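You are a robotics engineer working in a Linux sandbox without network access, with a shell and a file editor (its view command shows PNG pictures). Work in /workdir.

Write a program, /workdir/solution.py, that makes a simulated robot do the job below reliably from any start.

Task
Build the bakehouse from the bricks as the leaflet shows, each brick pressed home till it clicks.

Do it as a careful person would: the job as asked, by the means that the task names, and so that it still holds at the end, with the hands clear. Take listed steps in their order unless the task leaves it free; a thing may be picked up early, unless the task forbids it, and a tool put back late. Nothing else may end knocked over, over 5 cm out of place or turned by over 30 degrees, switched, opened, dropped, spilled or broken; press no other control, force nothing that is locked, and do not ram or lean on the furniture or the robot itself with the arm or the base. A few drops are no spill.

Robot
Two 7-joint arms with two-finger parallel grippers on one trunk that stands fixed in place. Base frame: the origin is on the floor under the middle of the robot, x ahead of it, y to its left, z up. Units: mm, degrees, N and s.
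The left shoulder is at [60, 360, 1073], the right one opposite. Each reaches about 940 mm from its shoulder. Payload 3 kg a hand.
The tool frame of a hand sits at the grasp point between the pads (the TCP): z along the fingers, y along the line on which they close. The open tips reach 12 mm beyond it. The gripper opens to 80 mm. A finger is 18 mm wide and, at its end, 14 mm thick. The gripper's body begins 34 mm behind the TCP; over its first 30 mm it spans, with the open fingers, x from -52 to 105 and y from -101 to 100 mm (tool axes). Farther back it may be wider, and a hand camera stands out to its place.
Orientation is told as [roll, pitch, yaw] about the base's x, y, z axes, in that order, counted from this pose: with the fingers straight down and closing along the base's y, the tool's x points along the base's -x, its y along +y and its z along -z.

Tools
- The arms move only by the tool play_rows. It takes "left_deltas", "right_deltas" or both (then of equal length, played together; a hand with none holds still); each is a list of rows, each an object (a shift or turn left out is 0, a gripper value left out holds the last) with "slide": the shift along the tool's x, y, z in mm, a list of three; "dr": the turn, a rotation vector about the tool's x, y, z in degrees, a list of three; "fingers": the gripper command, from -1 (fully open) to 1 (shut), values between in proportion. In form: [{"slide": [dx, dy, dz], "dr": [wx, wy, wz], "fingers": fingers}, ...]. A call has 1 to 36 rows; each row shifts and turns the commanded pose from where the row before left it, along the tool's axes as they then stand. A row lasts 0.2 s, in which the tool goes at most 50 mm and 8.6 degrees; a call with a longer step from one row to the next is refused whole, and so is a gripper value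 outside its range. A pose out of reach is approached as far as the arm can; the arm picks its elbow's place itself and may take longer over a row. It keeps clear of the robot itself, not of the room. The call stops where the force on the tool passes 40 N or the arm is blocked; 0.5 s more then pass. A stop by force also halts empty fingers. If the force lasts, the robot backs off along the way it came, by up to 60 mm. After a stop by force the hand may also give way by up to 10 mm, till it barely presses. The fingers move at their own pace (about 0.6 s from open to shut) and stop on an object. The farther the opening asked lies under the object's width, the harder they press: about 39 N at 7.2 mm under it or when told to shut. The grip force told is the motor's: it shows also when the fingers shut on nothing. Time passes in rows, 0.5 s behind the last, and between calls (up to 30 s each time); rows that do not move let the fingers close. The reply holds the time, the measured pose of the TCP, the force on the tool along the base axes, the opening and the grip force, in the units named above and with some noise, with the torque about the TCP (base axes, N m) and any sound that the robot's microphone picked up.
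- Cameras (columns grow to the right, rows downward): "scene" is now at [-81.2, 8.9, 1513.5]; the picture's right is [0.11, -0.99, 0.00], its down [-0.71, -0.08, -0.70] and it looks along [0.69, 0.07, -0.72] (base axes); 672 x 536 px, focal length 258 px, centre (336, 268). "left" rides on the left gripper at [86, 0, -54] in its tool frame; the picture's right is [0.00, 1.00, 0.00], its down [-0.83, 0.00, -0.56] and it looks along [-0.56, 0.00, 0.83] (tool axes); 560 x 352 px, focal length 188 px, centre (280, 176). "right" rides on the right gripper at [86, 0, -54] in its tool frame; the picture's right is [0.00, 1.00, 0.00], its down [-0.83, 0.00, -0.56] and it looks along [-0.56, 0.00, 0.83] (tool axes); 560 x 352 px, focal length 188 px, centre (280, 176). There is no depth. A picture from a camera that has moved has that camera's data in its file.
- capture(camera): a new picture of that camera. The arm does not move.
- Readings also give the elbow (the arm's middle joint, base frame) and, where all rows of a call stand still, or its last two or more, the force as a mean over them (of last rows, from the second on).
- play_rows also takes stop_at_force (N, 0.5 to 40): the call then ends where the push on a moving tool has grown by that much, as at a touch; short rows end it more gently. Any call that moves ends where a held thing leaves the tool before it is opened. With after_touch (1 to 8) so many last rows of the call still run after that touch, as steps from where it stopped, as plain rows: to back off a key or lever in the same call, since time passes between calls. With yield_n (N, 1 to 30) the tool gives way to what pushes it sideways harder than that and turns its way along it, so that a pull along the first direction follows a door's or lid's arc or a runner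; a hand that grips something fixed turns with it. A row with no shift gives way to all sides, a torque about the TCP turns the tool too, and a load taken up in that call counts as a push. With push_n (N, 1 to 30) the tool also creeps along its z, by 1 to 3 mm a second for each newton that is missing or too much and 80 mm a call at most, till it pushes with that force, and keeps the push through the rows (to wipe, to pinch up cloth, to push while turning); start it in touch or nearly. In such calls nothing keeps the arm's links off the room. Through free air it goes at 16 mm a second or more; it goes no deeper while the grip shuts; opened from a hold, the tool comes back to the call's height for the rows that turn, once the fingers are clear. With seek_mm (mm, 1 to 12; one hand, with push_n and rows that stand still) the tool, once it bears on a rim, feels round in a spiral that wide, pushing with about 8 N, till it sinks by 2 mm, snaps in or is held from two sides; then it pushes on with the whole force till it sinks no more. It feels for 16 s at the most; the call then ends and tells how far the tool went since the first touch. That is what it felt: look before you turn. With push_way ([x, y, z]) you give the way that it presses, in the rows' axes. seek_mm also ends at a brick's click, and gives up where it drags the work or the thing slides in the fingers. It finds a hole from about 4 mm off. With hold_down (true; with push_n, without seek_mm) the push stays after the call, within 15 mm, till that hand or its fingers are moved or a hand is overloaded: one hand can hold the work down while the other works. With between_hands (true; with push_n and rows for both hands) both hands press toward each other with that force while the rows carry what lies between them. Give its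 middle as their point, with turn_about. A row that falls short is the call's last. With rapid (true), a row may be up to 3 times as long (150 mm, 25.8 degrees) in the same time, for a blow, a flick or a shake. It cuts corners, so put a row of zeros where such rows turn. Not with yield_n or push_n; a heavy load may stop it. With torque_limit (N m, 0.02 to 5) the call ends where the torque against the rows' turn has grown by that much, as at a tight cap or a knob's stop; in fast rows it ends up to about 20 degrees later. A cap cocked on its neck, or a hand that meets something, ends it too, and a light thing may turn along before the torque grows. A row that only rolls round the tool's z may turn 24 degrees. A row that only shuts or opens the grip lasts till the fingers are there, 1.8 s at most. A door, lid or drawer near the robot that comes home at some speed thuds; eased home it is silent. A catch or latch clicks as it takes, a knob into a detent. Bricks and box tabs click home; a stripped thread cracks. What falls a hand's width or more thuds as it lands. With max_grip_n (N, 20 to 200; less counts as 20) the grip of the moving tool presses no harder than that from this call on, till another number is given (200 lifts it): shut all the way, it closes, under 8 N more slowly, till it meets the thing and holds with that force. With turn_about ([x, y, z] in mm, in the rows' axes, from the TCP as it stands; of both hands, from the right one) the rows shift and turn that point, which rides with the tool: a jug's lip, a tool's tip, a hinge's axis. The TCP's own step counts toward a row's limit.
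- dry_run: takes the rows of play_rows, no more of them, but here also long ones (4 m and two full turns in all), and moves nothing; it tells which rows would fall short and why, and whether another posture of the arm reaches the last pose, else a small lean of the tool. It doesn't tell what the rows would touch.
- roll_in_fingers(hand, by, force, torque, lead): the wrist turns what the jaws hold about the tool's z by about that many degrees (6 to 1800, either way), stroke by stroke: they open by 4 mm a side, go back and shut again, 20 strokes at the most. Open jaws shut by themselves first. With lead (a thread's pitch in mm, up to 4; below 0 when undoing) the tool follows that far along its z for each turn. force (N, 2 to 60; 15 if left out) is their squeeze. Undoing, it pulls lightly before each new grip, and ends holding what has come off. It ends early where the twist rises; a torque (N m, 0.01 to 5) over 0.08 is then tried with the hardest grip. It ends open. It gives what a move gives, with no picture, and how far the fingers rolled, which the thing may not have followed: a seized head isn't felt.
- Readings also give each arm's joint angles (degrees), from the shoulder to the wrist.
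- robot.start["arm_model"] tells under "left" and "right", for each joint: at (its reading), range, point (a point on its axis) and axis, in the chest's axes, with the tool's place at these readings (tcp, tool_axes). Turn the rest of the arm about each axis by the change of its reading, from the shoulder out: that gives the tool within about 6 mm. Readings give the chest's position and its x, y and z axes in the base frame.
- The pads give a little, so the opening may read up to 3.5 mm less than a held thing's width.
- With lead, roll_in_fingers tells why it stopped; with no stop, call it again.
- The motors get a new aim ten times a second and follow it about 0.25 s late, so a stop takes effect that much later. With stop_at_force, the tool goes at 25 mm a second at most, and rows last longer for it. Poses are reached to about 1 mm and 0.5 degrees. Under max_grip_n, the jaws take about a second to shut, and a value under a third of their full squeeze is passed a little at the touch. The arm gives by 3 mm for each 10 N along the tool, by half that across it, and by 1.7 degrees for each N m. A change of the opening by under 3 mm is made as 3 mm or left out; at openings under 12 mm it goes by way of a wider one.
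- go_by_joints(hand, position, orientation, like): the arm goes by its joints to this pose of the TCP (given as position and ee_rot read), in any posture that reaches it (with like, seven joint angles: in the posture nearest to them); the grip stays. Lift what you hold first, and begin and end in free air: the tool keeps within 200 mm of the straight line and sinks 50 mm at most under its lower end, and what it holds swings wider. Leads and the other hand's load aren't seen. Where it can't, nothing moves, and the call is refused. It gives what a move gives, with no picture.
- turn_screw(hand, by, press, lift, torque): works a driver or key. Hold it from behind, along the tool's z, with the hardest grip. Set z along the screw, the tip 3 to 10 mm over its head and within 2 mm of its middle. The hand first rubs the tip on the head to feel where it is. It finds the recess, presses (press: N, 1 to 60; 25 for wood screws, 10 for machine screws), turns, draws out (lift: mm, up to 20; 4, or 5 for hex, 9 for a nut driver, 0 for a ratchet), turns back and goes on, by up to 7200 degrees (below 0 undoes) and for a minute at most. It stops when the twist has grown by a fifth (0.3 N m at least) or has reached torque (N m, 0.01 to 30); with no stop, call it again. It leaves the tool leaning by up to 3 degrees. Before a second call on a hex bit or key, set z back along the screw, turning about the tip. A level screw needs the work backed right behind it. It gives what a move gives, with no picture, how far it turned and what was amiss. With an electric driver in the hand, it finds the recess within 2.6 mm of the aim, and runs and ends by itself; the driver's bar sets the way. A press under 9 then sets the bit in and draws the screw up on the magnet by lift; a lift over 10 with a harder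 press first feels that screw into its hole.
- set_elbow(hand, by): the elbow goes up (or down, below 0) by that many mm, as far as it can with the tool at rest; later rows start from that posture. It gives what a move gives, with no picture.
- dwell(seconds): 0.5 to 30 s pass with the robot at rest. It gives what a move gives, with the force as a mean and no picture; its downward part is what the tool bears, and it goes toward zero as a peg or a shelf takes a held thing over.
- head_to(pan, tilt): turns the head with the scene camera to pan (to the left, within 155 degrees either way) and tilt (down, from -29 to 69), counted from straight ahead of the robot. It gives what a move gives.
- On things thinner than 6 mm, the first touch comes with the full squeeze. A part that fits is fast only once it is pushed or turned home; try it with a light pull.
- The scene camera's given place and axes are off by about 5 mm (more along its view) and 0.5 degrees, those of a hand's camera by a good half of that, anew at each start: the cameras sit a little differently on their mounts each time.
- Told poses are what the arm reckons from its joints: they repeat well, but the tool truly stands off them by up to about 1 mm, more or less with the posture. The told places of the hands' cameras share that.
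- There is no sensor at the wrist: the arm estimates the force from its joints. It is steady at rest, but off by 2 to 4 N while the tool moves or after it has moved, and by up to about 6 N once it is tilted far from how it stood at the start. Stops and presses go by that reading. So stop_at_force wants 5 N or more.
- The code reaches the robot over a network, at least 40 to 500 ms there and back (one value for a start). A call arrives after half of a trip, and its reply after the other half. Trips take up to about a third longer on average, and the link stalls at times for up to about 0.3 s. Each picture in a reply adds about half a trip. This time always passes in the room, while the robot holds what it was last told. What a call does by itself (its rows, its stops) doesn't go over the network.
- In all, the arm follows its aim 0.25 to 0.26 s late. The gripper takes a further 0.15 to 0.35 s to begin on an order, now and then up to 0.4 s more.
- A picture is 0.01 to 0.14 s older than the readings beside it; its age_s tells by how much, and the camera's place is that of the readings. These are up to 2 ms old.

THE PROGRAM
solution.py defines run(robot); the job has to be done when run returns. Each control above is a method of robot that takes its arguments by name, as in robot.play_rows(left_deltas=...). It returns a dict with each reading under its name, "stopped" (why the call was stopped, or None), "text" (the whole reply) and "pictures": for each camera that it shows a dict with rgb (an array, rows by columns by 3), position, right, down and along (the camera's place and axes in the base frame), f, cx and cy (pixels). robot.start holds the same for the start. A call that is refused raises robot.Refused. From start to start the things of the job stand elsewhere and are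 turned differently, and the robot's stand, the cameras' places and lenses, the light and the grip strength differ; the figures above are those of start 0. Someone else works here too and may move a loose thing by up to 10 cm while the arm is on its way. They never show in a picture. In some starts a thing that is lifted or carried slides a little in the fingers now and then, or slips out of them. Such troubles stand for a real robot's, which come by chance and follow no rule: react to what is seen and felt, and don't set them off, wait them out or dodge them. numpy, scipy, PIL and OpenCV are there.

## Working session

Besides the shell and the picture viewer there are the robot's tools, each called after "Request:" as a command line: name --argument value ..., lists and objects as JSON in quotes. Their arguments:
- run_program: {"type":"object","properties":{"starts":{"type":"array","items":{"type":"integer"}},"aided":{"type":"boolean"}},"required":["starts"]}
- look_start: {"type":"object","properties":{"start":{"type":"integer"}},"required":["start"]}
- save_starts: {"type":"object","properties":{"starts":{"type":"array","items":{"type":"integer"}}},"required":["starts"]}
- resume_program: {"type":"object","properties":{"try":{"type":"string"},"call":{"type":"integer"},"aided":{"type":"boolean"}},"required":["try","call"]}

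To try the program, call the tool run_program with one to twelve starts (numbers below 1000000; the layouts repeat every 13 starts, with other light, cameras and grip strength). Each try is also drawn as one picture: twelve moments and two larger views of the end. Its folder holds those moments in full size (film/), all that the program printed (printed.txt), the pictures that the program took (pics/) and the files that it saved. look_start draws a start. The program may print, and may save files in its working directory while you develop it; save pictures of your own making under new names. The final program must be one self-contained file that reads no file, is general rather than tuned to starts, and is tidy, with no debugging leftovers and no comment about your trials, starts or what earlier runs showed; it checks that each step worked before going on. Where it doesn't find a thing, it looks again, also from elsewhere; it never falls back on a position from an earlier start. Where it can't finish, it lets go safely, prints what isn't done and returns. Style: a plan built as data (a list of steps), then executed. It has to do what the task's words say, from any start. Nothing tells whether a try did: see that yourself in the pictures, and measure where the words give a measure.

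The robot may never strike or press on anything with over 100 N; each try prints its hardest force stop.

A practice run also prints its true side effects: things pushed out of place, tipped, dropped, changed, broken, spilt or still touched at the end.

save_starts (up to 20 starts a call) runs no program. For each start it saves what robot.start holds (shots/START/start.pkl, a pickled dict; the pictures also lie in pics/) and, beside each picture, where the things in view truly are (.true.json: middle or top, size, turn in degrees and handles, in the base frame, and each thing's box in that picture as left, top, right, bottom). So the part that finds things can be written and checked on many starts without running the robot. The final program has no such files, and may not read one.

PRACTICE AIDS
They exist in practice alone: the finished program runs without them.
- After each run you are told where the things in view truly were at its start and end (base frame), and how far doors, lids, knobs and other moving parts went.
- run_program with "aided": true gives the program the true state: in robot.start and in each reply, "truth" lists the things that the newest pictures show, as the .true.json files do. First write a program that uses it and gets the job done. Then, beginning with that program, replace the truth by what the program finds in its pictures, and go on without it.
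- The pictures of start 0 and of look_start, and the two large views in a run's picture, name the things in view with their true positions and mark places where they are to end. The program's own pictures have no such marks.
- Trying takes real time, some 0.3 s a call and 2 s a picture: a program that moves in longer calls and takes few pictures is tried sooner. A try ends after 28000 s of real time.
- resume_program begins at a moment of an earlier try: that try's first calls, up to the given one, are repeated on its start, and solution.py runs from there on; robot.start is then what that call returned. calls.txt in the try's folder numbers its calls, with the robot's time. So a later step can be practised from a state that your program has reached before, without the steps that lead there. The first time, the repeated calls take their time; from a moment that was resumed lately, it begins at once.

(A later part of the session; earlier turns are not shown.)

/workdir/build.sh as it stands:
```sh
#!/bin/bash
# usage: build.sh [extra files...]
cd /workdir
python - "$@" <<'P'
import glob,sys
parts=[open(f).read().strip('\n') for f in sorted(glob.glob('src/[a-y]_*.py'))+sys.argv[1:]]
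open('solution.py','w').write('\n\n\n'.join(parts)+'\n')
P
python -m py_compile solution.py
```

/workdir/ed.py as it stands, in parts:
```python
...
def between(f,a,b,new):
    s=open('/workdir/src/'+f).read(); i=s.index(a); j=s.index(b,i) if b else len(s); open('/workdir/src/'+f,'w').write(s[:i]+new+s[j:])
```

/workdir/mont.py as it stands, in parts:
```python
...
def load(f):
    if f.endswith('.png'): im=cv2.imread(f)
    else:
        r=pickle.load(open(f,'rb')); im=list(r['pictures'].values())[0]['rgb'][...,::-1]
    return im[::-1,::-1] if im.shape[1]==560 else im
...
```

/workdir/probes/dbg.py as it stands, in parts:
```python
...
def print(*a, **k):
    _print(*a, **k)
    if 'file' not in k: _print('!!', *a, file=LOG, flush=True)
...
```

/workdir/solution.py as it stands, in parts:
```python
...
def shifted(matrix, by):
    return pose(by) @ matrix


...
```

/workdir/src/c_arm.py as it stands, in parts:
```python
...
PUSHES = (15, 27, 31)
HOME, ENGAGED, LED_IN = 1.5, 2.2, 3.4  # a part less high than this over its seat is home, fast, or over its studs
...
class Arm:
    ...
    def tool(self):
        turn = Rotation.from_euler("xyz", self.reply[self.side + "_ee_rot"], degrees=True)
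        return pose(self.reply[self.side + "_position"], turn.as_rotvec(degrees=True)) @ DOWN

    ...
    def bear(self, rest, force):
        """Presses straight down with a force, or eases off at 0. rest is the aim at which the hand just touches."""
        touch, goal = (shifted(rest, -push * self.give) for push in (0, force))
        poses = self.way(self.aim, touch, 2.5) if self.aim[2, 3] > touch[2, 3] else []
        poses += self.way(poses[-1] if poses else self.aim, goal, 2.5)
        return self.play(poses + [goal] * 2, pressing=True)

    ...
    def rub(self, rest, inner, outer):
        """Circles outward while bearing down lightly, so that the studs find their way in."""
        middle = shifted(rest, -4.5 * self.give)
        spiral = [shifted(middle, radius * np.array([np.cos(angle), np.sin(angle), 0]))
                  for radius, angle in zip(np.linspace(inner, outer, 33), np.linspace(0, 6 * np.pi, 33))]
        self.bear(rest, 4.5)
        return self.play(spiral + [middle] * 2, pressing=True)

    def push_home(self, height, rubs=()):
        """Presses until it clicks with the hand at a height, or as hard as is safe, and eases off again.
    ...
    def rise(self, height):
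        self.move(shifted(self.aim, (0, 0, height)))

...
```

```bash
cd /workdir && cat probes/dbg.py; echo ------; cat probes/drops.py; echo -----; cat drops.json; echo ----; cat st.py; cat seg.py; cat ed.py; cat dev.py; cat seatdata.py; cat t18.py; ls resume.txt
```

```text
import pickle, time, traceback, os, io
np.set_printoptions(precision=2, suppress=True, linewidth=200)
LOG = open('log.txt', 'w')
def log(*a):
    print(*a, file=LOG, flush=True)
G = dict(n=0, truth={}, b=None, calls=0)
_call = Arm.call
def _c(self, control, **a):
    G['calls'] += 1
    _call(self, control, **a)
    if control == 'capture': G['truth'] = self.reply.get('truth') or []
    elif control != 'play_rows': log('   call', control, self.side, self.tool[:3, 3], self.reply['stopped'])
    if control != 'play_rows':
        for l in self.reply['text'].splitlines():
            if 'heard' in l: log('   SOUND', l)
Arm.call = _c
_look0 = Arm.look
def _look(self):
    v = _look0(self)
    r, b = self.reply, G['b']
    pickle.dump(dict(pic=r['pictures'][self.side], width=self.width, side=self.side, truth=r.get('truth'), mount=self.mount,
                     load=self.load and (self.load.kind.name, self.load.at, self.load.gripped), table=b.table.height, built=len(b.planner.built),
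                     base=b.planner.base and b.planner.base.pose, tool=self.tool), open(f"v{G['n']:03d}.pkl", 'wb'))
    odd = [(t['name'][:22], t['centre'], t['tilt']) for t in G['truth'] if t.get('tilt', 0) > 1 and ('brick' in t['name'] or 'plate' in t['name'])]
    log(f"  look v{G['n']:03d} c{G['calls']} {self.side} at", self.tool[:3, 3], round(heading(self.tool)), 't', r['t'], 'cpu', round(time.process_time()), 'J', np.round(self.reply[self.side + '_joint angles']).astype(int).tolist(), *(['TILTED', odd] if odd else []))
    G['n'] += 1
    return v
Arm.look = _look
_play = Arm.play
def _p(self, poses, width=None, pressing=False, **o):
    try: ok = _play(self, poses, width, pressing, **o)
    except Trouble:
        log(f"   play c{G['calls']} RAISED at", self.tool[:3, 3], self.reply['stopped']); raise
    r = self.reply
    extra = [l for l in r['text'].splitlines() if 'heard' in l or 'reach' in l or 'left the' in l]
    if o or not ok or extra or pressing:
        log(f"   {'bear' if pressing else 'play'} c{G['calls']}", self.side[0], len(poses), {k: v for k, v in o.items() if k != 'push_way'} or '', 'at', self.tool[:3, 3], 'off', six(inv(poses[-1]) @ self.tool), 'F', r[self.side + '_wrist_force'], 'w', self.width, (r['stopped'] or '')[:70], extra or '')
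    return ok
Arm.play = _p
def wrap_fn(name, show):
    f = globals()[name]
    def g(*a, **k):
        r = f(*a, **k); show(r, *a); return r
    globals()[name] = g
def near_truth(at):
    ts = [t for t in G['truth'] if 'centre' in t]
    if not ts: return ''
    t = min(ts, key=lambda t: norm(np.array(t['centre'][:2]) - at[:2, 3]))
    return f"| {t['name'][:26]} {t['centre']} {t['yaw']}"
wrap_fn('solve_mount', lambda r, *a: log('  mount', six(r[0]), 'target', six(r[1]), 'discord', round(r[2], 2), len(a[0])))
wrap_fn('measure', lambda r, *a: log('  measure', a[1][0][0].name, *((six(r.pose), round(r.misfit, 2)) if r else [None])))
wrap_fn('examine', lambda r, *a: log('  examine x ->', a[1].name, six(r.pose), round(r.misfit, 2), near_truth(r.pose)))
def wrap_m(cls, name, before=None, after=None):
    f = getattr(cls, name)
    def g(*a, **k):
        if before: before(*a)
        r = f(*a, **k)
        if after: after(r, *a)
        return r
    setattr(cls, name, g)
def _shared(b):
    d = {'robot': b.robot, 'UNKNOWN': UNKNOWN}
    d.update({f'K{i}': k for i, k in enumerate(KINDS)}); d.update({f'S{i}': k for i, k in enumerate(PLAN)})
    d.update({c.__name__: c for c in (Builder, Arm, TableMap, Planner, Item, Load)})
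    return d
def _plain(b):
    kn = lambda k: k.name
    item = lambda i: dict(votes={kn(k): v for k, v in i.votes.items()}, poses=i.poses, kind=kn(i.kind), pose=i.pose)
    return dict(height=b.table.height, top=b.table.top, items=[item(i) for i in b.table.items], base=item(b.planner.base), built=len(b.planner.built),
                arms=[dict(aim=a.aim, mount=a.mount, heard=a.heard) for a in b.arms], surveys=b.surveys, n=G['n'], calls=G['calls'])
def _restore(b, d):
    K = {k.name: k for k in KINDS + [UNKNOWN]}
    def item(x):
        i = Item(Sighting(K[x['kind']], x['pose'], 0.9, 300, None, False))
        i.votes, i.poses = Counter({K[k]: v for k, v in x['votes'].items()}), x['poses']
        return i
    b.table.height, b.table.top, b.table.items = d['height'], d['top'], [item(x) for x in d['items']]
    b.planner.base, b.planner.built = item(d['base']), PLAN[:d['built']]
    for a, x in zip(b.arms, d['arms']): a.aim, a.mount, a.heard = x['aim'], x['mount'], x['heard']
    b.surveys = d['surveys']
    G.update(n=d['n'], calls=d['calls'])
def _state(b, *a):
    pickle.dump(_plain(b), open(f"s{G['calls']:04d}.pkl", 'wb'))
    log(f"STATE c{G['calls']} built {len(b.planner.built)} next {b.planner.remaining[0].kind.name}")
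def _map(b):
    log('MAP', round(b.table.height, 2), [(i.kind.name, i.pose[:2, 3].round().tolist(), round(float(i.belief(i.kind)), 2), int(i.wanted)) for i in b.table.items])
wrap_m(Builder, '__init__', after=lambda r, b, *a: G.update(b=b))
wrap_m(Builder, 'advance', before=_state)
wrap_m(Builder, 'perform', before=lambda b, m: log('PERFORM', type(m).__name__, m.arm.side, m.item.kind.name, six(m.item.pose)[[0, 1, 5]], 'tilt', round(norm(yaw_and_lean(m.hand)[1])), m.shift if isinstance(m, Drag) else ('step' if m.step else six(m.goal)[[0, 1, 5]])))
wrap_m(Builder, 'measure_load', after=lambda r, b, arm, *a: log('  load', six(inv(arm.load.gripped) @ arm.load.at), G.get('misfit')))
wrap_fn('fit_looks', lambda r, *a: G.update(misfit=round(float(r.misfit), 2)))
wrap_m(Builder, 'measure_seat', after=lambda r, b, arm, *a: (G.update(home=r), log('  seat: part off', six(inv(r @ arm.load.at) @ arm.tool @ arm.load.at))))
wrap_m(Builder, 'get_bearings', after=lambda r, b: _map(b))
wrap_m(Builder, 'recover', after=lambda r, b: _map(b))
wrap_m(Builder, 'touch', after=lambda r, b, arm, kind, at: log('  TOUCH', arm.side, kind.name, round(r, 2), 'seen', round(at[2, 3], 2)))
wrap_m(Builder, 'press', before=lambda b, arm, local: log(' PRESS', arm.side, local[:3, 3]))
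wrap_m(Arm, 'settle', after=lambda r, arm, goal, sw: log('  settled', six(inv(arm.tool) @ goal)))
def _pushed(r, arm, height, *a):
    log('  PUSHED gap', round(r, 2), 'clicked', arm.heard['click'] > G['clicks'], *((arm.load.kind.name, 'tool off home', six(inv(G['home']) @ arm.tool)) if arm.load else ('bare',)))
wrap_m(Arm, 'push_home', before=lambda arm, *a: G.update(clicks=arm.heard['click']), after=_pushed)
wrap_m(Arm, 'rub', before=lambda arm, *a: log('  RUB', *a[1:]))
_print = print
def print(*a, **k):
    _print(*a, **k)
    if 'file' not in k: _print('!!', *a, file=LOG, flush=True)
_run = run
def run(robot):
    try:
        if robot.start['t'] > 0:
            d = pickle.load(open(open('/workdir/resume.txt').read().strip(), 'rb'))
            Builder.get_bearings = lambda b: _restore(b, d)
        _run(robot)
        log('END calls', G['calls'], 'cpu', round(time.process_time()))
    except Exception:
        log(traceback.format_exc()); _print('CRASH', traceback.format_exc().splitlines()[-1])
------
import json
def rounds(b, arm, place):
    views = []
    for roll in (135, 45, -45, -135):
        yaw = arm.azimuth(place) + arm.sign * (roll + arm.ROLL_MIDDLE)
        b.travel(arm, arm.drawn_in(hand_pose(carry(flat(*place[:2], b.table.height + 135, yaw), (-50, 0, 0)), yaw)), SHUT)
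        views.append(arm.look())
    return views
NAMES = {ORANGE: 'orange', GREY: 'grey', ARCH: 'white two-by-six', WHITE: 'white two-by-two', BEAM: 'brown two-by-eight', RED: 'red two-by-two', ROOF: 'red two-by-three', BLACK: 'black', BROWN: 'brown two-by-two', ROUND: 'white round', YELLOW: 'yellow'}
def run(robot):
    cfg = json.load(open('/workdir/drops.json'))
    rng = np.random.default_rng(cfg['seed'])
    b = Builder(robot)
    _restore(b, pickle.load(open(cfg['state'], 'rb')))
    G['n'] = 0
    out = []
    for kn, count in cfg['kinds']:
      kind = globals()[kn]
      for _ in range(count):
        try:
            b.planner.identify()
            items = b.planner.items_of(kind)
            if not items: break
            item = items[0]
            picks = b.planner.picks(kind, item.pose, b.planner.obstacles(item))
            if not picks: break
            p = picks[0]
            b.inspect(p.arm, item, p.start @ p.grip.hand, opening(kind))
            p = b.planner.picks(kind, item.pose, b.planner.obstacles(item))[0]
            arm, origin = p.arm, item.pose
            b.pick_up(arm, item, p.start, p.start @ p.grip.hand)
            base = b.planner.base.pose
            target = carry(base, (rng.uniform(-85, 85), rng.uniform(-55, 55), 0))
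            top = b.table.height + max([s.at[2, 3] + s.kind.height for s in b.planner.built] + [6]) + 45
            way = (target - arm.aim[:3, 3]) * (1, 1, 0); way /= norm(way)
            yaw = heading(arm.aim) + rng.uniform(-40, 40)
            b.travel(arm, hand_pose((*(target - 110 * way)[:2], top), yaw))
            arm.set_fingers(SHUT, squeeze=20)
            rows = [{'slide': (arm.aim[:3, :3].T @ way * 25).tolist(), 'dr': [0, 0, 2]} for _ in range(6)]
            rows[2]['fingers'] = 1 - (opening(kind) + 6) / 40
            for r in rows: arm.aim = arm.aim @ pose(r['slide'], r['dr'])
            arm.load = None
            arm.call('play_rows', **{arm.side + '_deltas': rows}); arm.aim = arm.tool
            arm.rise(30)
            first = G['n']
            b.look_down(arm, target[:2], 190)
            known = [i.pose[:2, 3] for i in b.planner.loose] 
            built = [(base @ s.at)[:3, 3] + (0, 0, (s.kind.height + 4.2) / 2) for s in b.planner.built]
            def stray():
                ts = [t for t in G['truth'] if t['name'].startswith(NAMES[kind]) and all(norm(t['centre'][:2] - k) > 8 for k in known) and all(norm(t['centre'] - k) > 6 for k in built)]
                return ts[0] if ts else None
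            t = stray()
            place = np.array(t['centre']) + (*rng.normal(0, 12, 2), 0) if t else target
            rounds(b, arm, place)
            t = stray() or t
            loc = carry(inv(base), t['centre']).round() if t else None
            print('DROP', kn, 'aim', carry(inv(base), target)[:2].round(), 'landed', loc, t and (t['tilt'], t['foot_top_z']))
            out.append(dict(kind=kind.name, first=first, truth=t, place=place, items=[(i.kind.name, i.pose) for i in b.planner.loose]))
            pickle.dump(out, open('drops.pkl', 'wb'))
            if not t: break
            # clear it away with the truth
            obstacles = b.planner.obstacles()
            z = max(t['foot_top_z'][0] + 16.5, t['centre'][2] + 6)
            hands = [hand_pose((*t['centre'][:2], z), t['yaw'] + k, tilt) for k in ((0, 180) if kind.period > 90 else (0, 90, 180, 270)) for tilt in (0, 15, 30)]
            hands = [h for h in hands if arm.reaches(h)]
            hand = max(hands, key=lambda h: min(obstacles.gap(h, hand_pieces(opening(kind) + 4)), 3) + h[2, 2] * -3)
            b.travel(arm, shifted(hand, (0, 0, 25)), opening(kind) + 4)
            arm.feel(hand)
            arm.set_fingers(SHUT)
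            w = arm.width
            arm.rise(50)
            if arm.width < 5:
                print('  not cleared'); break
            rel = inv(hand) @ flat(*t['centre'][:2], t['foot_top_z'][0], t['yaw'])
            arm.load = Load(item, kind, rel, rel)
            goal = b.planner.shelf_for(arm, item)
            b.travel(arm, shifted(goal @ inv(rel), (0, 0, 30)))
            arm.feel(shifted(goal @ inv(rel), (0, 0, -8)))
            b.let_go(arm)
            b.look_down(arm, goal[:2, 3])
            t2 = stray()
            print('  width', w, 'put down', t2 and t2['tilt'])
            if not t2 or t2['tilt'] > 5:
                if t2:
                    first = G['n']; place = np.array(t2['centre']); b.look_down(arm, place[:2], 190); rounds(b, arm, place)
                    out.append(dict(kind=kind.name, first=first, truth=t2, place=place, items=[(i.kind.name, i.pose) for i in b.planner.loose]))
                    pickle.dump(out, open('drops.pkl', 'wb'))
                    item.votes = Counter({UNKNOWN: 1}); item.kind = UNKNOWN; item.pose = flat(*place[:2], b.table.height); b.table.items.append(item)
                break
            item.pose = flat(*t2['centre'][:2], b.table.height, t2['yaw']); b.table.items.append(item)
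            b.find_base(arm)
        except Trouble as e:
            print('trouble', e); b.recover()
-----
{"seed":1,"state":"/workdir/runs/026_start23/s0383.pkl","kinds":[["BROWN",5],["BLACK",5],["YELLOW",4],["ROUND",4]]}
----
import re,glob,sys
for f in sorted(glob.glob(f'runs/{sys.argv[1]}_*/log.txt')):
    out=[];cur=None
    for l in open(f):
        m=re.match(r'PERFORM (\w+) (\w)\w+ (.*?) \[.*tilt (\d+) (.*)',l)
        if m:
            w=m[3].split(); nm=w[0][:3]+w[-1][:2]
            out.append(f" {m[2]}.{nm}{'/'+m[4] if m[4]!='0' else ''}{'' if m[5]=='step' else '>' if m[1]=='Carry' else '~'}")
        m=re.match(r'  PUSHED gap (\S+) clicked (\w+) (\w+)',l)
        if m: out.append((f"({'P' if m[3]=='bare' else ''}{m[1]}{'c' if m[2]=='True' else ''})") if float(m[1])<3.4 or m[3]=='bare' else 'x')
        if l.startswith('!!'): out.append('!')
        if 'pop' in l and 'heard' in l: out.append('POP')
        if 'left the tool' in l: out.append('SLIP')
    print(f.split('/')[1],re.sub('x{6,}',lambda m:f'x{len(m[0])}',''.join(out)))
import sys,re
# usage: seg.py run_start built [maxlines] : log lines of the step with that many parts built
f=open(f'runs/{sys.argv[1]}/log.txt').read().split('\n')
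on=False;out=[]
for l in f:
    m=re.match(r'STATE c\d+ built (\d+)',l)
    if m: on=int(m.group(1))==int(sys.argv[2])
    if on:
        l=re.sub(r" J \[.*?\]","",l); l=re.sub(r" t [\d.]+ cpu \d+","",l); l=re.sub(r'\s+',' ',l)
        out.append(l[:210])
pat=sys.argv[3] if len(sys.argv)>3 else '.'
print('\n'.join(l for l in out if re.search(pat,l)))
def sub(f,old,new):
    s=open('/workdir/src/'+f).read(); assert s.count(old)==1,(s.count(old),old); open('/workdir/src/'+f,'w').write(s.replace(old,new))
def between(f,a,b,new):
    s=open('/workdir/src/'+f).read(); i=s.index(a); j=s.index(b,i) if b else len(s); open('/workdir/src/'+f,'w').write(s[:i]+new+s[j:])
import glob,pickle,json,time,sys
exec(''.join(open(f).read() for f in sorted(glob.glob('/workdir/src/[a-y]_*.py'))))
np.set_printoptions(precision=2,suppress=True,linewidth=170)
TN={'green base plate':BASE,'orange two-by-two building plate':ORANGE,'grey two-by-two brick':GREY,'white two-by-six arch brick':ARCH,'white two-by-two brick':WHITE,'brown two-by-eight building plate':BEAM,'red two-by-two brick':RED,'red two-by-three sloped brick':ROOF,'black two-by-two brick':BLACK,'brown two-by-two brick':BROWN,'white round brick':ROUND,'yellow two-by-two sloped brick':YELLOW}
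def truth(s):
    d={}
    for c in ['scene','left','right']:
        for t in json.load(open(f'/workdir/shots/{s}/pics/000_{c}.true.json'))['things']: d[(t['name'],tuple(t['centre']))]=t
    return [t for t in d.values() if t['name'] in TN]
FC=np.array([(0,0,0),(150,80,120),(0,180,0),(200,200,200),(0,0,255),(0,160,255)],np.uint8)
def overlay(view,parts=(),sc=1,fam=False,col=(0,255,255)):
    im=FC[view.family] if fam else view.rgb[...,::-1].astype(np.uint8).copy()
    im=cv2.resize(im,None,fx=sc,fy=sc,interpolation=cv2.INTER_NEAREST if fam else cv2.INTER_CUBIC)
    for c in cv2.findContours(view.hand.astype(np.uint8),cv2.RETR_LIST,cv2.CHAIN_APPROX_SIMPLE)[0]: cv2.polylines(im,[((c+.5)*sc).astype(np.int32)],True,(255,200,0),1)
    for kind,at in parts:
        eye=carry(inv(at),view.eye)
        for P,n,sh in kind.faces:
            if sh in (6,7,8,9,11): continue
            for p in P[(eye-P[:,0])@n>0]: cv2.polylines(im,[np.round((view.project(carry(at,p))*sc-.5)*16).astype(np.int32)],True,col,1,cv2.LINE_AA,4)
    return np.ascontiguousarray(im[::-1,::-1])
def tile(ims,cols,name='/workdir/pics/a.png'):
    h=max(i.shape[0] for i in ims);w=max(i.shape[1] for i in ims)
    ims=[np.pad(i,((0,h-i.shape[0]),(0,w-i.shape[1]),(0,0))) for i in ims]
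    while len(ims)%cols: ims.append(ims[0]*0)
    cv2.imwrite(name,np.vstack([np.hstack(ims[i:i+cols]) for i in range(0,len(ims),cols)]))
def loadv(run,n):
    d=pickle.load(open(glob.glob(f'/workdir/runs/{run:03d}_*/v{n:03d}.pkl')[0],'rb'))
    return View(d['pic'],d['mount'],d['width']),d
def crop(view,im,at,kind,sc,m=15):
    px=view.project(carry(at,kind.box));lo=np.clip(px.min(0)-m,0,None).astype(int);hi=np.minimum(px.max(0)+m,view.size).astype(int)
    return np.ascontiguousarray(im[::-1,::-1][lo[1]*sc:hi[1]*sc,lo[0]*sc:hi[0]*sc][::-1,::-1])
from dev import *
import re
KN={k.name:k for k in KINDS}
def tparts(d): return [(TN[t['name']],t) for t in d['truth'] if t['name'] in TN and 'centre' in t]
def true_house(d):
    ps=tparts(d); b=[t for k,t in ps if k is BASE]
    if not b: return None
    b=b[0]; yaw=min((b['yaw'],b['yaw']+180),key=lambda y:abs(wrap(y-yaw_of(d['base']))))
    at=flat(*b['centre'][:2],740,yaw); A=[np.zeros(2)];B=[np.array(b['centre'][:2])]
    for st in PLAN[:d['built']]:
        p=(at@st.at)[:3,3]+(0,0,(st.kind.height+4.2)/2)
        c=[t for k,t in ps if k is st.kind and norm(np.array(t['centre'])-p)<3]
        if c: A.append(st.at[:2,3]);B.append(np.array(c[0]['centre'][:2]))
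    A=np.c_[np.array(A),np.zeros(len(A))];B=np.array(B)
    r=least_squares(lambda v:np.r_[(carry(flat(v[0],v[1],0,v[2]),A)[:,:2]-B).ravel(),v[2]-yaw],[*b['centre'][:2],yaw])
    return flat(r.x[0],r.x[1],740,r.x[2])
def cases(runs):
    for f in sorted(sum((glob.glob(f'runs/{r:03d}_*/log.txt') for r in runs),[])):
        last=None;looks=[];fresh=False
        for l in open(f):
            m=re.match(r'  look v(\d+)',l)
            if m: looks.append(int(m[1]));fresh=True
            if l.startswith('PERFORM'): first=len(looks)
            if l.startswith('  settled') and fresh:
                fresh=False
                yield f[:-8],looks[first-1],looks[first],looks[-2],looks[-1]
def ld(folder,n):
    d=pickle.load(open(f'{folder}/v{n:03d}.pkl','rb')); return View(d['pic'],d['mount'],d['width']),d
def true_part(d):
    kind=KN[d['load'][0]]; p=(d['tool']@d['load'][1])[:3,3]+(0,0,(kind.height+4.2)/2)
    c=[t for k,t in tparts(d) if k is kind and norm(np.array(t['centre'])-p)<9]
    return c[0] if c else None
from dev import *
def lv(s,n,run=24):
    d=pickle.load(open(f'/workdir/runs/{run:03d}_start{s}/v{n:03d}.pkl','rb'))
    return View(d['pic'],d['mount'],d['width']),d
if __name__=='__main__':
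    ims=[]
    for a in sys.argv[1:]:
        s,n=map(int,a.split(':')[-2:]); v,d=lv(s,n,int(a.split(':')[0]) if a.count(':')==2 else 24)
        im=np.ascontiguousarray(v.rgb[::-1,::-1,::-1].astype(np.uint8)); cv2.putText(im,a,(5,15),0,.5,(0,255,255),1); ims.append(im)
    tile(ims,3 if len(ims)>4 else 2)ls: cannot access 'resume.txt': No such file or directory
```

```bash
cd /workdir && python st.py 026; cat runs/028_start23/log.txt | cut -c1-200 | grep -v look | head -70
```

```text
026_start13  r.yelsl> r.grebr> r.grepl~ r.redsl/45~ l.orapl(2.1)(P0.3c) r.grebr(0.3c) r.grebr(0.3c) r.whiar(0.1c) r.whibr(0.3c) l.whibr(0.1c) l.lonpl(0.9c) r.redbr(0.0c) r.redsl(0.3c) r.redsl/15> r.redsl! r.redsl(0.0c) r.blabrxx(0.4c) l.brobr/15xx(-0.19c)POP(P0.4)(P0.9c) l.whibr(0.3c) r.yelsl/15(0.49c)
026_start14  l.redbr> l.lonpl> r.grepl~ l.whibr/25> l.orapl(1.2)(P-0.1c) r.grebr(-0.0c) r.grebr/15(0.59c) l.redsl> l.whiar(-0.1c) r.whibr(0.3c) l.whibr(-0.0c) l.lonpl(0.7)(P-0.3c) l.redbr(0.2c) r.redsl(-0.0c) r.redsl(0.5c) r.blabrxx(-0.2c) l.brobr/15(-0.01c) l.whibrxPOP(-0.4c)(P-0.3)(P-0.1c) r.yelsl/15(-0.59c)
026_start18  l.redsl> r.grebr> l.grepl~ r.redbr/35~ l.orapl(2.6)(P0.5c) r.grebr(-0.2c) r.grebr(-0.3c) l.whiar(0.2c) r.whibr(-0.2c) l.whibrx(0.05c) l.lonpl(0.81)(P0.7c) r.redbr/15(-0.21c) r.redsl(-0.1c) r.redslxx(-0.3c) r.blabr(-2.74c)(P-0.6) l.brobr/15(0.09c) l.whibr(2.5)(P0.6c) r.yelsl> r.yelsl/15(-0.29c)
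026_start19  r.grebr> l.whibr> r.grepl/35~ r.orapl(2.1)(P0.3c) l.grebr(-0.2c) r.grebr(0.1c) l.whiar(0.3c) l.whibr(-0.0c) r.whibrSLIP! r.whibr(-0.2c) l.lonpl(0.4)(P-0.3c) r.redbr(-0.0c) r.redsl(0.4c) l.redsl(-0.0c) r.blabr(-0.0c) l.brobr> r.brobr/15(-0.01c) l.whibr(1.9c)(P-0.7) r.yelsl/15(-0.29c)
026_start21  l.brobr> l.grepl~ r.grebr/25> l.blabr/45~ r.orapl/15(1.59)(P0.05c) r.grebr(0.1c) r.grebr/15x(0.29c) l.whiar(0.7c) l.whibr(0.2c) l.whibr(3.0)(P0.95c) l.lonpl(0.1c) r.redbrx(-0.1c) r.redsl(0.1c) r.redsl> l.redsl(0.9c) r.blabr/25> r.blabr(0.1c) l.brobr/15(-0.31c) l.whibr/15(-2.1c)(P-0.05) r.yelsl> l.yelsl/15(0.29c)
026_start22  r.redsl> r.grepl~ l.orapl(1.7)(P-0.2c) r.grebrx(0.0c) r.grebr(0.8c) r.whiar/15> r.whiar(-0.1c) r.whibr(0.0c) l.whibr(0.2c) l.lonpl(0.2c) r.redbr(0.6c) r.redsl(0.6)(P0.7c) r.redsl(2.65)(P4.7)(P4.7)xx(0.4c) r.blabrSLIP! r.blabr> r.blabrxxxx(-0.1c) l.brobr/15(-0.11c) r.whibr(0.1c) r.yelsl/15> r.yelsl/15(-0.39c)
026_start23  l.redsl> l.brobr> r.whibr> l.grepl~ r.blabr/45~ l.orapl(1.3)(P-0.35c) r.grebr/15(-0.01c) r.grebr/15(0.69c) r.whiar(-0.2c) r.whibr(0.3c) l.whibr(-0.4c) l.lonpl(0.1c) r.redbrx(0.4c) l.redsl! l.redsl(-0.1c) r.redsl(-0.1c) r.blabr/15(-0.11c) r.brobr/15(0.29c) r.whibrx18! r.whibr(2.9)(P-8.05)(P-7.65)! r.whibrx(3.0)(P0.75c) r.yelsl/15> r.yelsl/15x(-0.01c)
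026_start24  r.grebr> l.whibr> r.grepl~ l.orapl(2.9)(P0.15c) l.grebr(0.1c) l.grebr(-0.3c) l.whiar(0.4c) l.whibr(-0.0c) r.whibrx(P4.25)(P3.95)(-0.15c) l.lonpl(-0.1c) r.redbr(-0.0c) l.redsl(-0.7c) r.redsl(0.4c) r.blabr(0.0c) l.brobr/15SLIP! l.brobr/15(-0.31c) l.whibr(0.9c) r.yelsl/15(3.19)(P0.15c)
026_start25  l.blabr> l.redsl> l.grepl/25~ l.orapl(2.8)(P0.15c) l.grebr(0.2c) r.grebr(-1.0c) r.whiar/25> r.whiar(0.1c) r.whibrx9(-0.4c) l.whibrx7(3.3)(P0.05c) l.lonpl(-0.0c) r.redbrx(0.3c) l.redsl(0.2c) r.redsl(0.5c) l.blabrxx(0.1c) l.brobr/15x(-0.31c) l.whibr(-0.3c) r.yelsl/15(0.09c)
026_start28  r.grepl~ l.lonpl/35> r.whiar/35~ l.orapl(1.2)(P0.15c) r.grebr(0.1c) r.grebr/15(0.01c) r.whiar(0.1c) r.whibr(0.1c) r.whibr(-0.93c) l.lonpl(0.5c) r.redbr(0.1c) r.redsl(0.3)(P0.25)(P0.35c) r.redsl(0.3c) r.blabr(0.1c) l.brobr/15(0.09c) l.whibrxxxx(3.1)(P0.15c) r.yelsl/15(-0.19c)
026_start30  r.redsl> l.brobr> r.grebr> r.redsl> l.grepl/25~ l.orapl/15(1.39)(P0.25c) r.grebr(0.1c) r.grebr(-0.1c) l.whiar/15(0.09c) r.whibr(0.2c) l.whibr/15(-3.81c)(P0.15) l.lonpl/15> r.lonpl(0.4c) r.redbr(-0.2c) r.redsl(-2.0c)(P0.15) r.redsl(-2.0c)(P0.25) r.blabr(-2.1)POP(P0.05c)(P1.25) r.brobr/15(-0.31c) r.whibr(0.8)(P0.25c) r.yelsl/15(-0.11c)
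026_start33  l.whiar> r.redsl> l.grepl/15~ r.blabr/45> l.orapl(2.0)(P0.15c) r.grebr(0.0c) r.grebr> r.grebr(-0.1c) l.whiar(0.2c) l.whibr(1.9c)(P0.05) r.whibr(-0.1c) l.lonpl(-0.4c) r.redbrx(-0.5)(P0.25c) r.redsl(-1.46)(P4.45)(P4.55)(-2.15c)(P0.35) r.redsl(-0.2c) r.blabr(3.2)(P0.45c) l.brobr/15(1.09c) l.whibr(-0.2c) l.yelsl/15(0.09c)cat: runs/028_start23/log.txt: No such file or directory
```

```bash
cd /workdir && python - <<'P'
from ed import *
between('c_arm.py','    def push_home(self','    def rise(self','''    def push_home(self, height, rubs=()):
        """Presses until it clicks with the hand at a height, or as hard as is safe, and eases off again.
        While the hand stays high, it rubs round and presses anew. Returns how far over that height it stayed."""
        clicks, seat = self.heard["click"], shifted(self.aim, (0, 0, height - self.tool[2, 3]))

        def gap():
            return self.tool[2, 3] - height

        def rest():
            return shifted(seat, (0, 0, gap()))

        def press(touch):
            for force in PUSHES:
                if not self.bear(touch, force):
                    return False
                if gap() < (ENGAGED if self.heard["click"] > clicks else -LED_IN):
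                    break
                touch = rest()
            return True

        bearing = press(shifted(seat, (0, 0, 1)))
        for radii in rubs:
            if bearing and gap() > ENGAGED:
                bearing = self.rub(rest(), *radii) and press(rest())
        if bearing:
            self.bear(rest(), 0)
        return gap()

''')
P
./build.sh && wc -l solution.py
```

```text
1832 solution.py
```

Request:
run_program --starts '[100,101]'

```text
start 100: the program ran to its end; ended at 1473 s after 578 calls; force stops 1, the hardest at 40 N; side effects: none; picture: runs/030_start100/film.png
truly, at the start (base frame, mm): green base plate middle [629.0, -289.0, 745.0], turned -90.0 degrees; orange two-by-two building plate middle [832.0, 298.0, 745.0], turned -47.0 degrees; grey two-by-two brick middle [595.0, -432.0, 752.0], turned -100.0 degrees; grey two-by-two brick middle [778.0, -80.0, 752.0], turned 115.0 degrees; white two-by-six arch brick middle [831.0, 5.0, 752.0], turned 52.0 degrees; white two-by-two brick middle [786.0, -281.0, 752.0], turned -147.0 degrees; white two-by-two brick middle [695.0, 239.0, 752.0], turned 61.0 degrees; brown two-by-eight building plate middle [643.0, 361.0, 745.0], turned 93.0 degrees; red two-by-two brick middle [654.0, -520.0, 752.0], turned 6.0 degrees; red two-by-three sloped brick middle [706.0, -99.0, 752.0], turned 135.0 degrees; red two-by-three sloped brick middle [798.0, -192.0, 752.0], turned 15.0 degrees; black two-by-two brick middle [759.0, -525.0, 752.0], turned -67.0 degrees; brown two-by-two brick middle [748.0, 51.0, 752.0], turned -133.0 degrees; yellow two-by-two sloped brick middle [861.0, -451.0, 752.0], turned -35.0 degrees; white round brick middle [588.0, -52.0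, 752.0], turned 157.0 degrees
truly, at the end (base frame, mm): green base plate middle [667.0, -117.0, 745.0], turned -89.0 degrees; orange two-by-two building plate middle [683.0, -101.0, 752.0], turned 1.0 degrees; grey two-by-two brick middle [683.0, -133.0, 758.0], turned -89.0 degrees; grey two-by-two brick middle [682.0, -69.0, 758.0], turned -179.0 degrees; white two-by-six arch brick middle [683.0, -101.0, 777.0], turned 91.0 degrees; white two-by-two brick middle [682.0, -69.0, 797.0], turned -179.0 degrees; white two-by-two brick middle [683.0, -133.0, 797.0], turned 1.0 degrees; brown two-by-eight building plate middle [683.0, -101.0, 809.0], turned 91.0 degrees; red two-by-two brick middle [683.0, -101.0, 822.0], turned 91.0 degrees; red two-by-three sloped brick middle [683.0, -141.0, 822.0], turned -89.0 degrees; red two-by-three sloped brick middle [682.0, -61.0, 822.0], turned 91.0 degrees; black two-by-two brick middle [683.0, -101.0, 841.0], turned 1.0 degrees; brown two-by-two brick middle [636.0, -182.0, 758.0], turned -179.0 degrees; yellow two-by-two sloped brick middle [861.0, -451.0, 752.0], turned -35.0 degrees; white round brick middle [588.0, -52.0, 752.0], turned 157.0 degrees
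Trying again, since the looks at the white round brick don't agree.
Trying again, since the looks at the white round brick don't agree.
Trying again, since the looks at the white round brick don't agree.
Trying again, since the looks at the white round brick don't agree.
Trying again, since the looks at the white round brick don't agree.
Trying again, since the looks at the white round brick don't agree.
Trying again, since the looks at the white round brick don't agree.
Trying again, since the looks at the white round brick don't agree.
Not done: step 10, the white round brick.
Not done: step 10, the yellow slope.

start 101: the program ran to its end; ended at 1397 s after 664 calls; force stops 0; side effects: none; picture: runs/030_start101/film.png
truly, at the start (base frame, mm): green base plate middle [797.0, 141.0, 745.0], turned -26.0 degrees; orange two-by-two building plate middle [620.0, 339.0, 745.0], turned -104.0 degrees; grey two-by-two brick middle [859.0, -395.0, 752.0], turned 80.0 degrees; grey two-by-two brick middle [813.0, -36.0, 752.0], turned -142.0 degrees; white two-by-six arch brick middle [754.0, -155.0, 752.0], turned 104.0 degrees; white two-by-two brick middle [673.0, -25.0, 752.0], turned -83.0 degrees; white two-by-two brick middle [665.0, 245.0, 752.0], turned -7.0 degrees; brown two-by-eight building plate middle [775.0, 345.0, 745.0], turned -7.0 degrees; red two-by-two brick middle [668.0, -232.0, 752.0], turned -131.0 degrees; red two-by-three sloped brick middle [605.0, 115.0, 752.0], turned 112.0 degrees; red two-by-three sloped brick middle [731.0, -354.0, 752.0], turned -80.0 degrees; black two-by-two brick middle [886.0, -44.0, 752.0], turned 74.0 degrees; brown two-by-two brick middle [598.0, 44.0, 752.0], turned -174.0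 degrees; yellow two-by-two sloped brick middle [852.0, -264.0, 752.0], turned -26.0 degrees; white round brick middle [620.0, -70.0, 752.0], turned -102.0 degrees
truly, at the end (base frame, mm): green base plate middle [678.0, 23.0, 745.0], turned -24.0 degrees; orange two-by-two building plate middle [670.0, 44.0, 752.0], turned -114.0 degrees; grey two-by-two brick middle [700.0, 31.0, 758.0], turned 66.0 degrees; grey two-by-two brick middle [641.0, 57.0, 758.0], turned -24.0 degrees; white two-by-six arch brick middle [670.0, 44.0, 777.0], turned 156.0 degrees; white two-by-two brick middle [700.0, 31.0, 797.0], turned 65.0 degrees; white two-by-two brick middle [641.0, 57.0, 797.0], turned -25.0 degrees; brown two-by-eight building plate middle [671.0, 44.0, 809.0], turned -25.0 degrees; red two-by-two brick middle [671.0, 44.0, 822.0], turned 155.0 degrees; red two-by-three sloped brick middle [634.0, 61.0, 822.0], turned 155.0 degrees; red two-by-three sloped brick middle [707.0, 27.0, 822.0], turned -24.0 degrees; black two-by-two brick middle [671.0, 44.0, 841.0], turned -25.0 degrees; brown two-by-two brick middle [723.0, -33.0, 758.0], turned 66.0 degrees; yellow two-by-two sloped brick middle [723.0, -33.0, 777.0], turned -25.0 degrees; white round brick middle [681.0, 48.0, 861.0], turned -108.0 degrees
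Trying again, since the looks at the white brick don't agree.
```

```bash
cd /workdir && ls runs/030_start100 runs/030_start100/pics | tail -8; tail -30 runs/030_start100/calls.txt | cut -c1-160
```

```text
630_right.json
630_right.png
632_right.json
632_right.png
634_right.json
634_right.png
636_right.json
636_right.png
549 1364.2 s play_rows
550 1364.3 s capture
551 1372.0 s play_rows
552 1372.0 s capture
553 1380.0 s play_rows
554 1380.8 s play_rows
555 1380.8 s capture
556 1388.3 s play_rows
557 1388.4 s capture
558 1396.4 s play_rows
559 1396.5 s capture
560 1404.0 s play_rows
561 1404.0 s capture
562 1412.0 s play_rows
563 1412.1 s capture
564 1419.6 s play_rows
565 1419.7 s capture
566 1427.7 s play_rows
567 1427.8 s capture
568 1435.2 s play_rows
569 1435.3 s capture
570 1443.3 s play_rows
571 1443.4 s capture
572 1450.8 s play_rows
573 1450.9 s capture
574 1458.9 s play_rows
575 1458.9 s capture
576 1466.4 s play_rows
577 1466.5 s capture
578 1473.0 s play_rows
```

```bash
cd /workdir && python - <<'P'
import cv2,numpy as np,json
ims=[]
for n in (626,628,630,632,634,636):
    im=cv2.imread(f'runs/030_start100/pics/{n}_right.png'); j=json.load(open(f'runs/030_start100/pics/{n}_right.json'))
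    print(n,j['position'],j['along'])
    ims.append(np.ascontiguousarray(im[::-1,::-1]))
cv2.imwrite('pics/a.png',np.vstack([np.hstack(ims[:2]),np.hstack(ims[2:4])]))
P
```

```text
626 [503.2, -53.2, 868.2] [0.5635, 0.0024, -0.8261]
628 [620.9, -35.0, 1007.9] [0.0123, 0.01, -0.9999]
630 [502.9, -51.8, 867.0] [0.5632, -0.0026, -0.8263]
632 [620.7, -34.5, 1008.3] [0.0117, 0.0098, -0.9999]
634 [502.9, -53.9, 868.2] [0.5588, 0.0077, -0.8293]
636 [621.0, -34.1, 1008.2] [0.0106, 0.0038, -0.9999]
```

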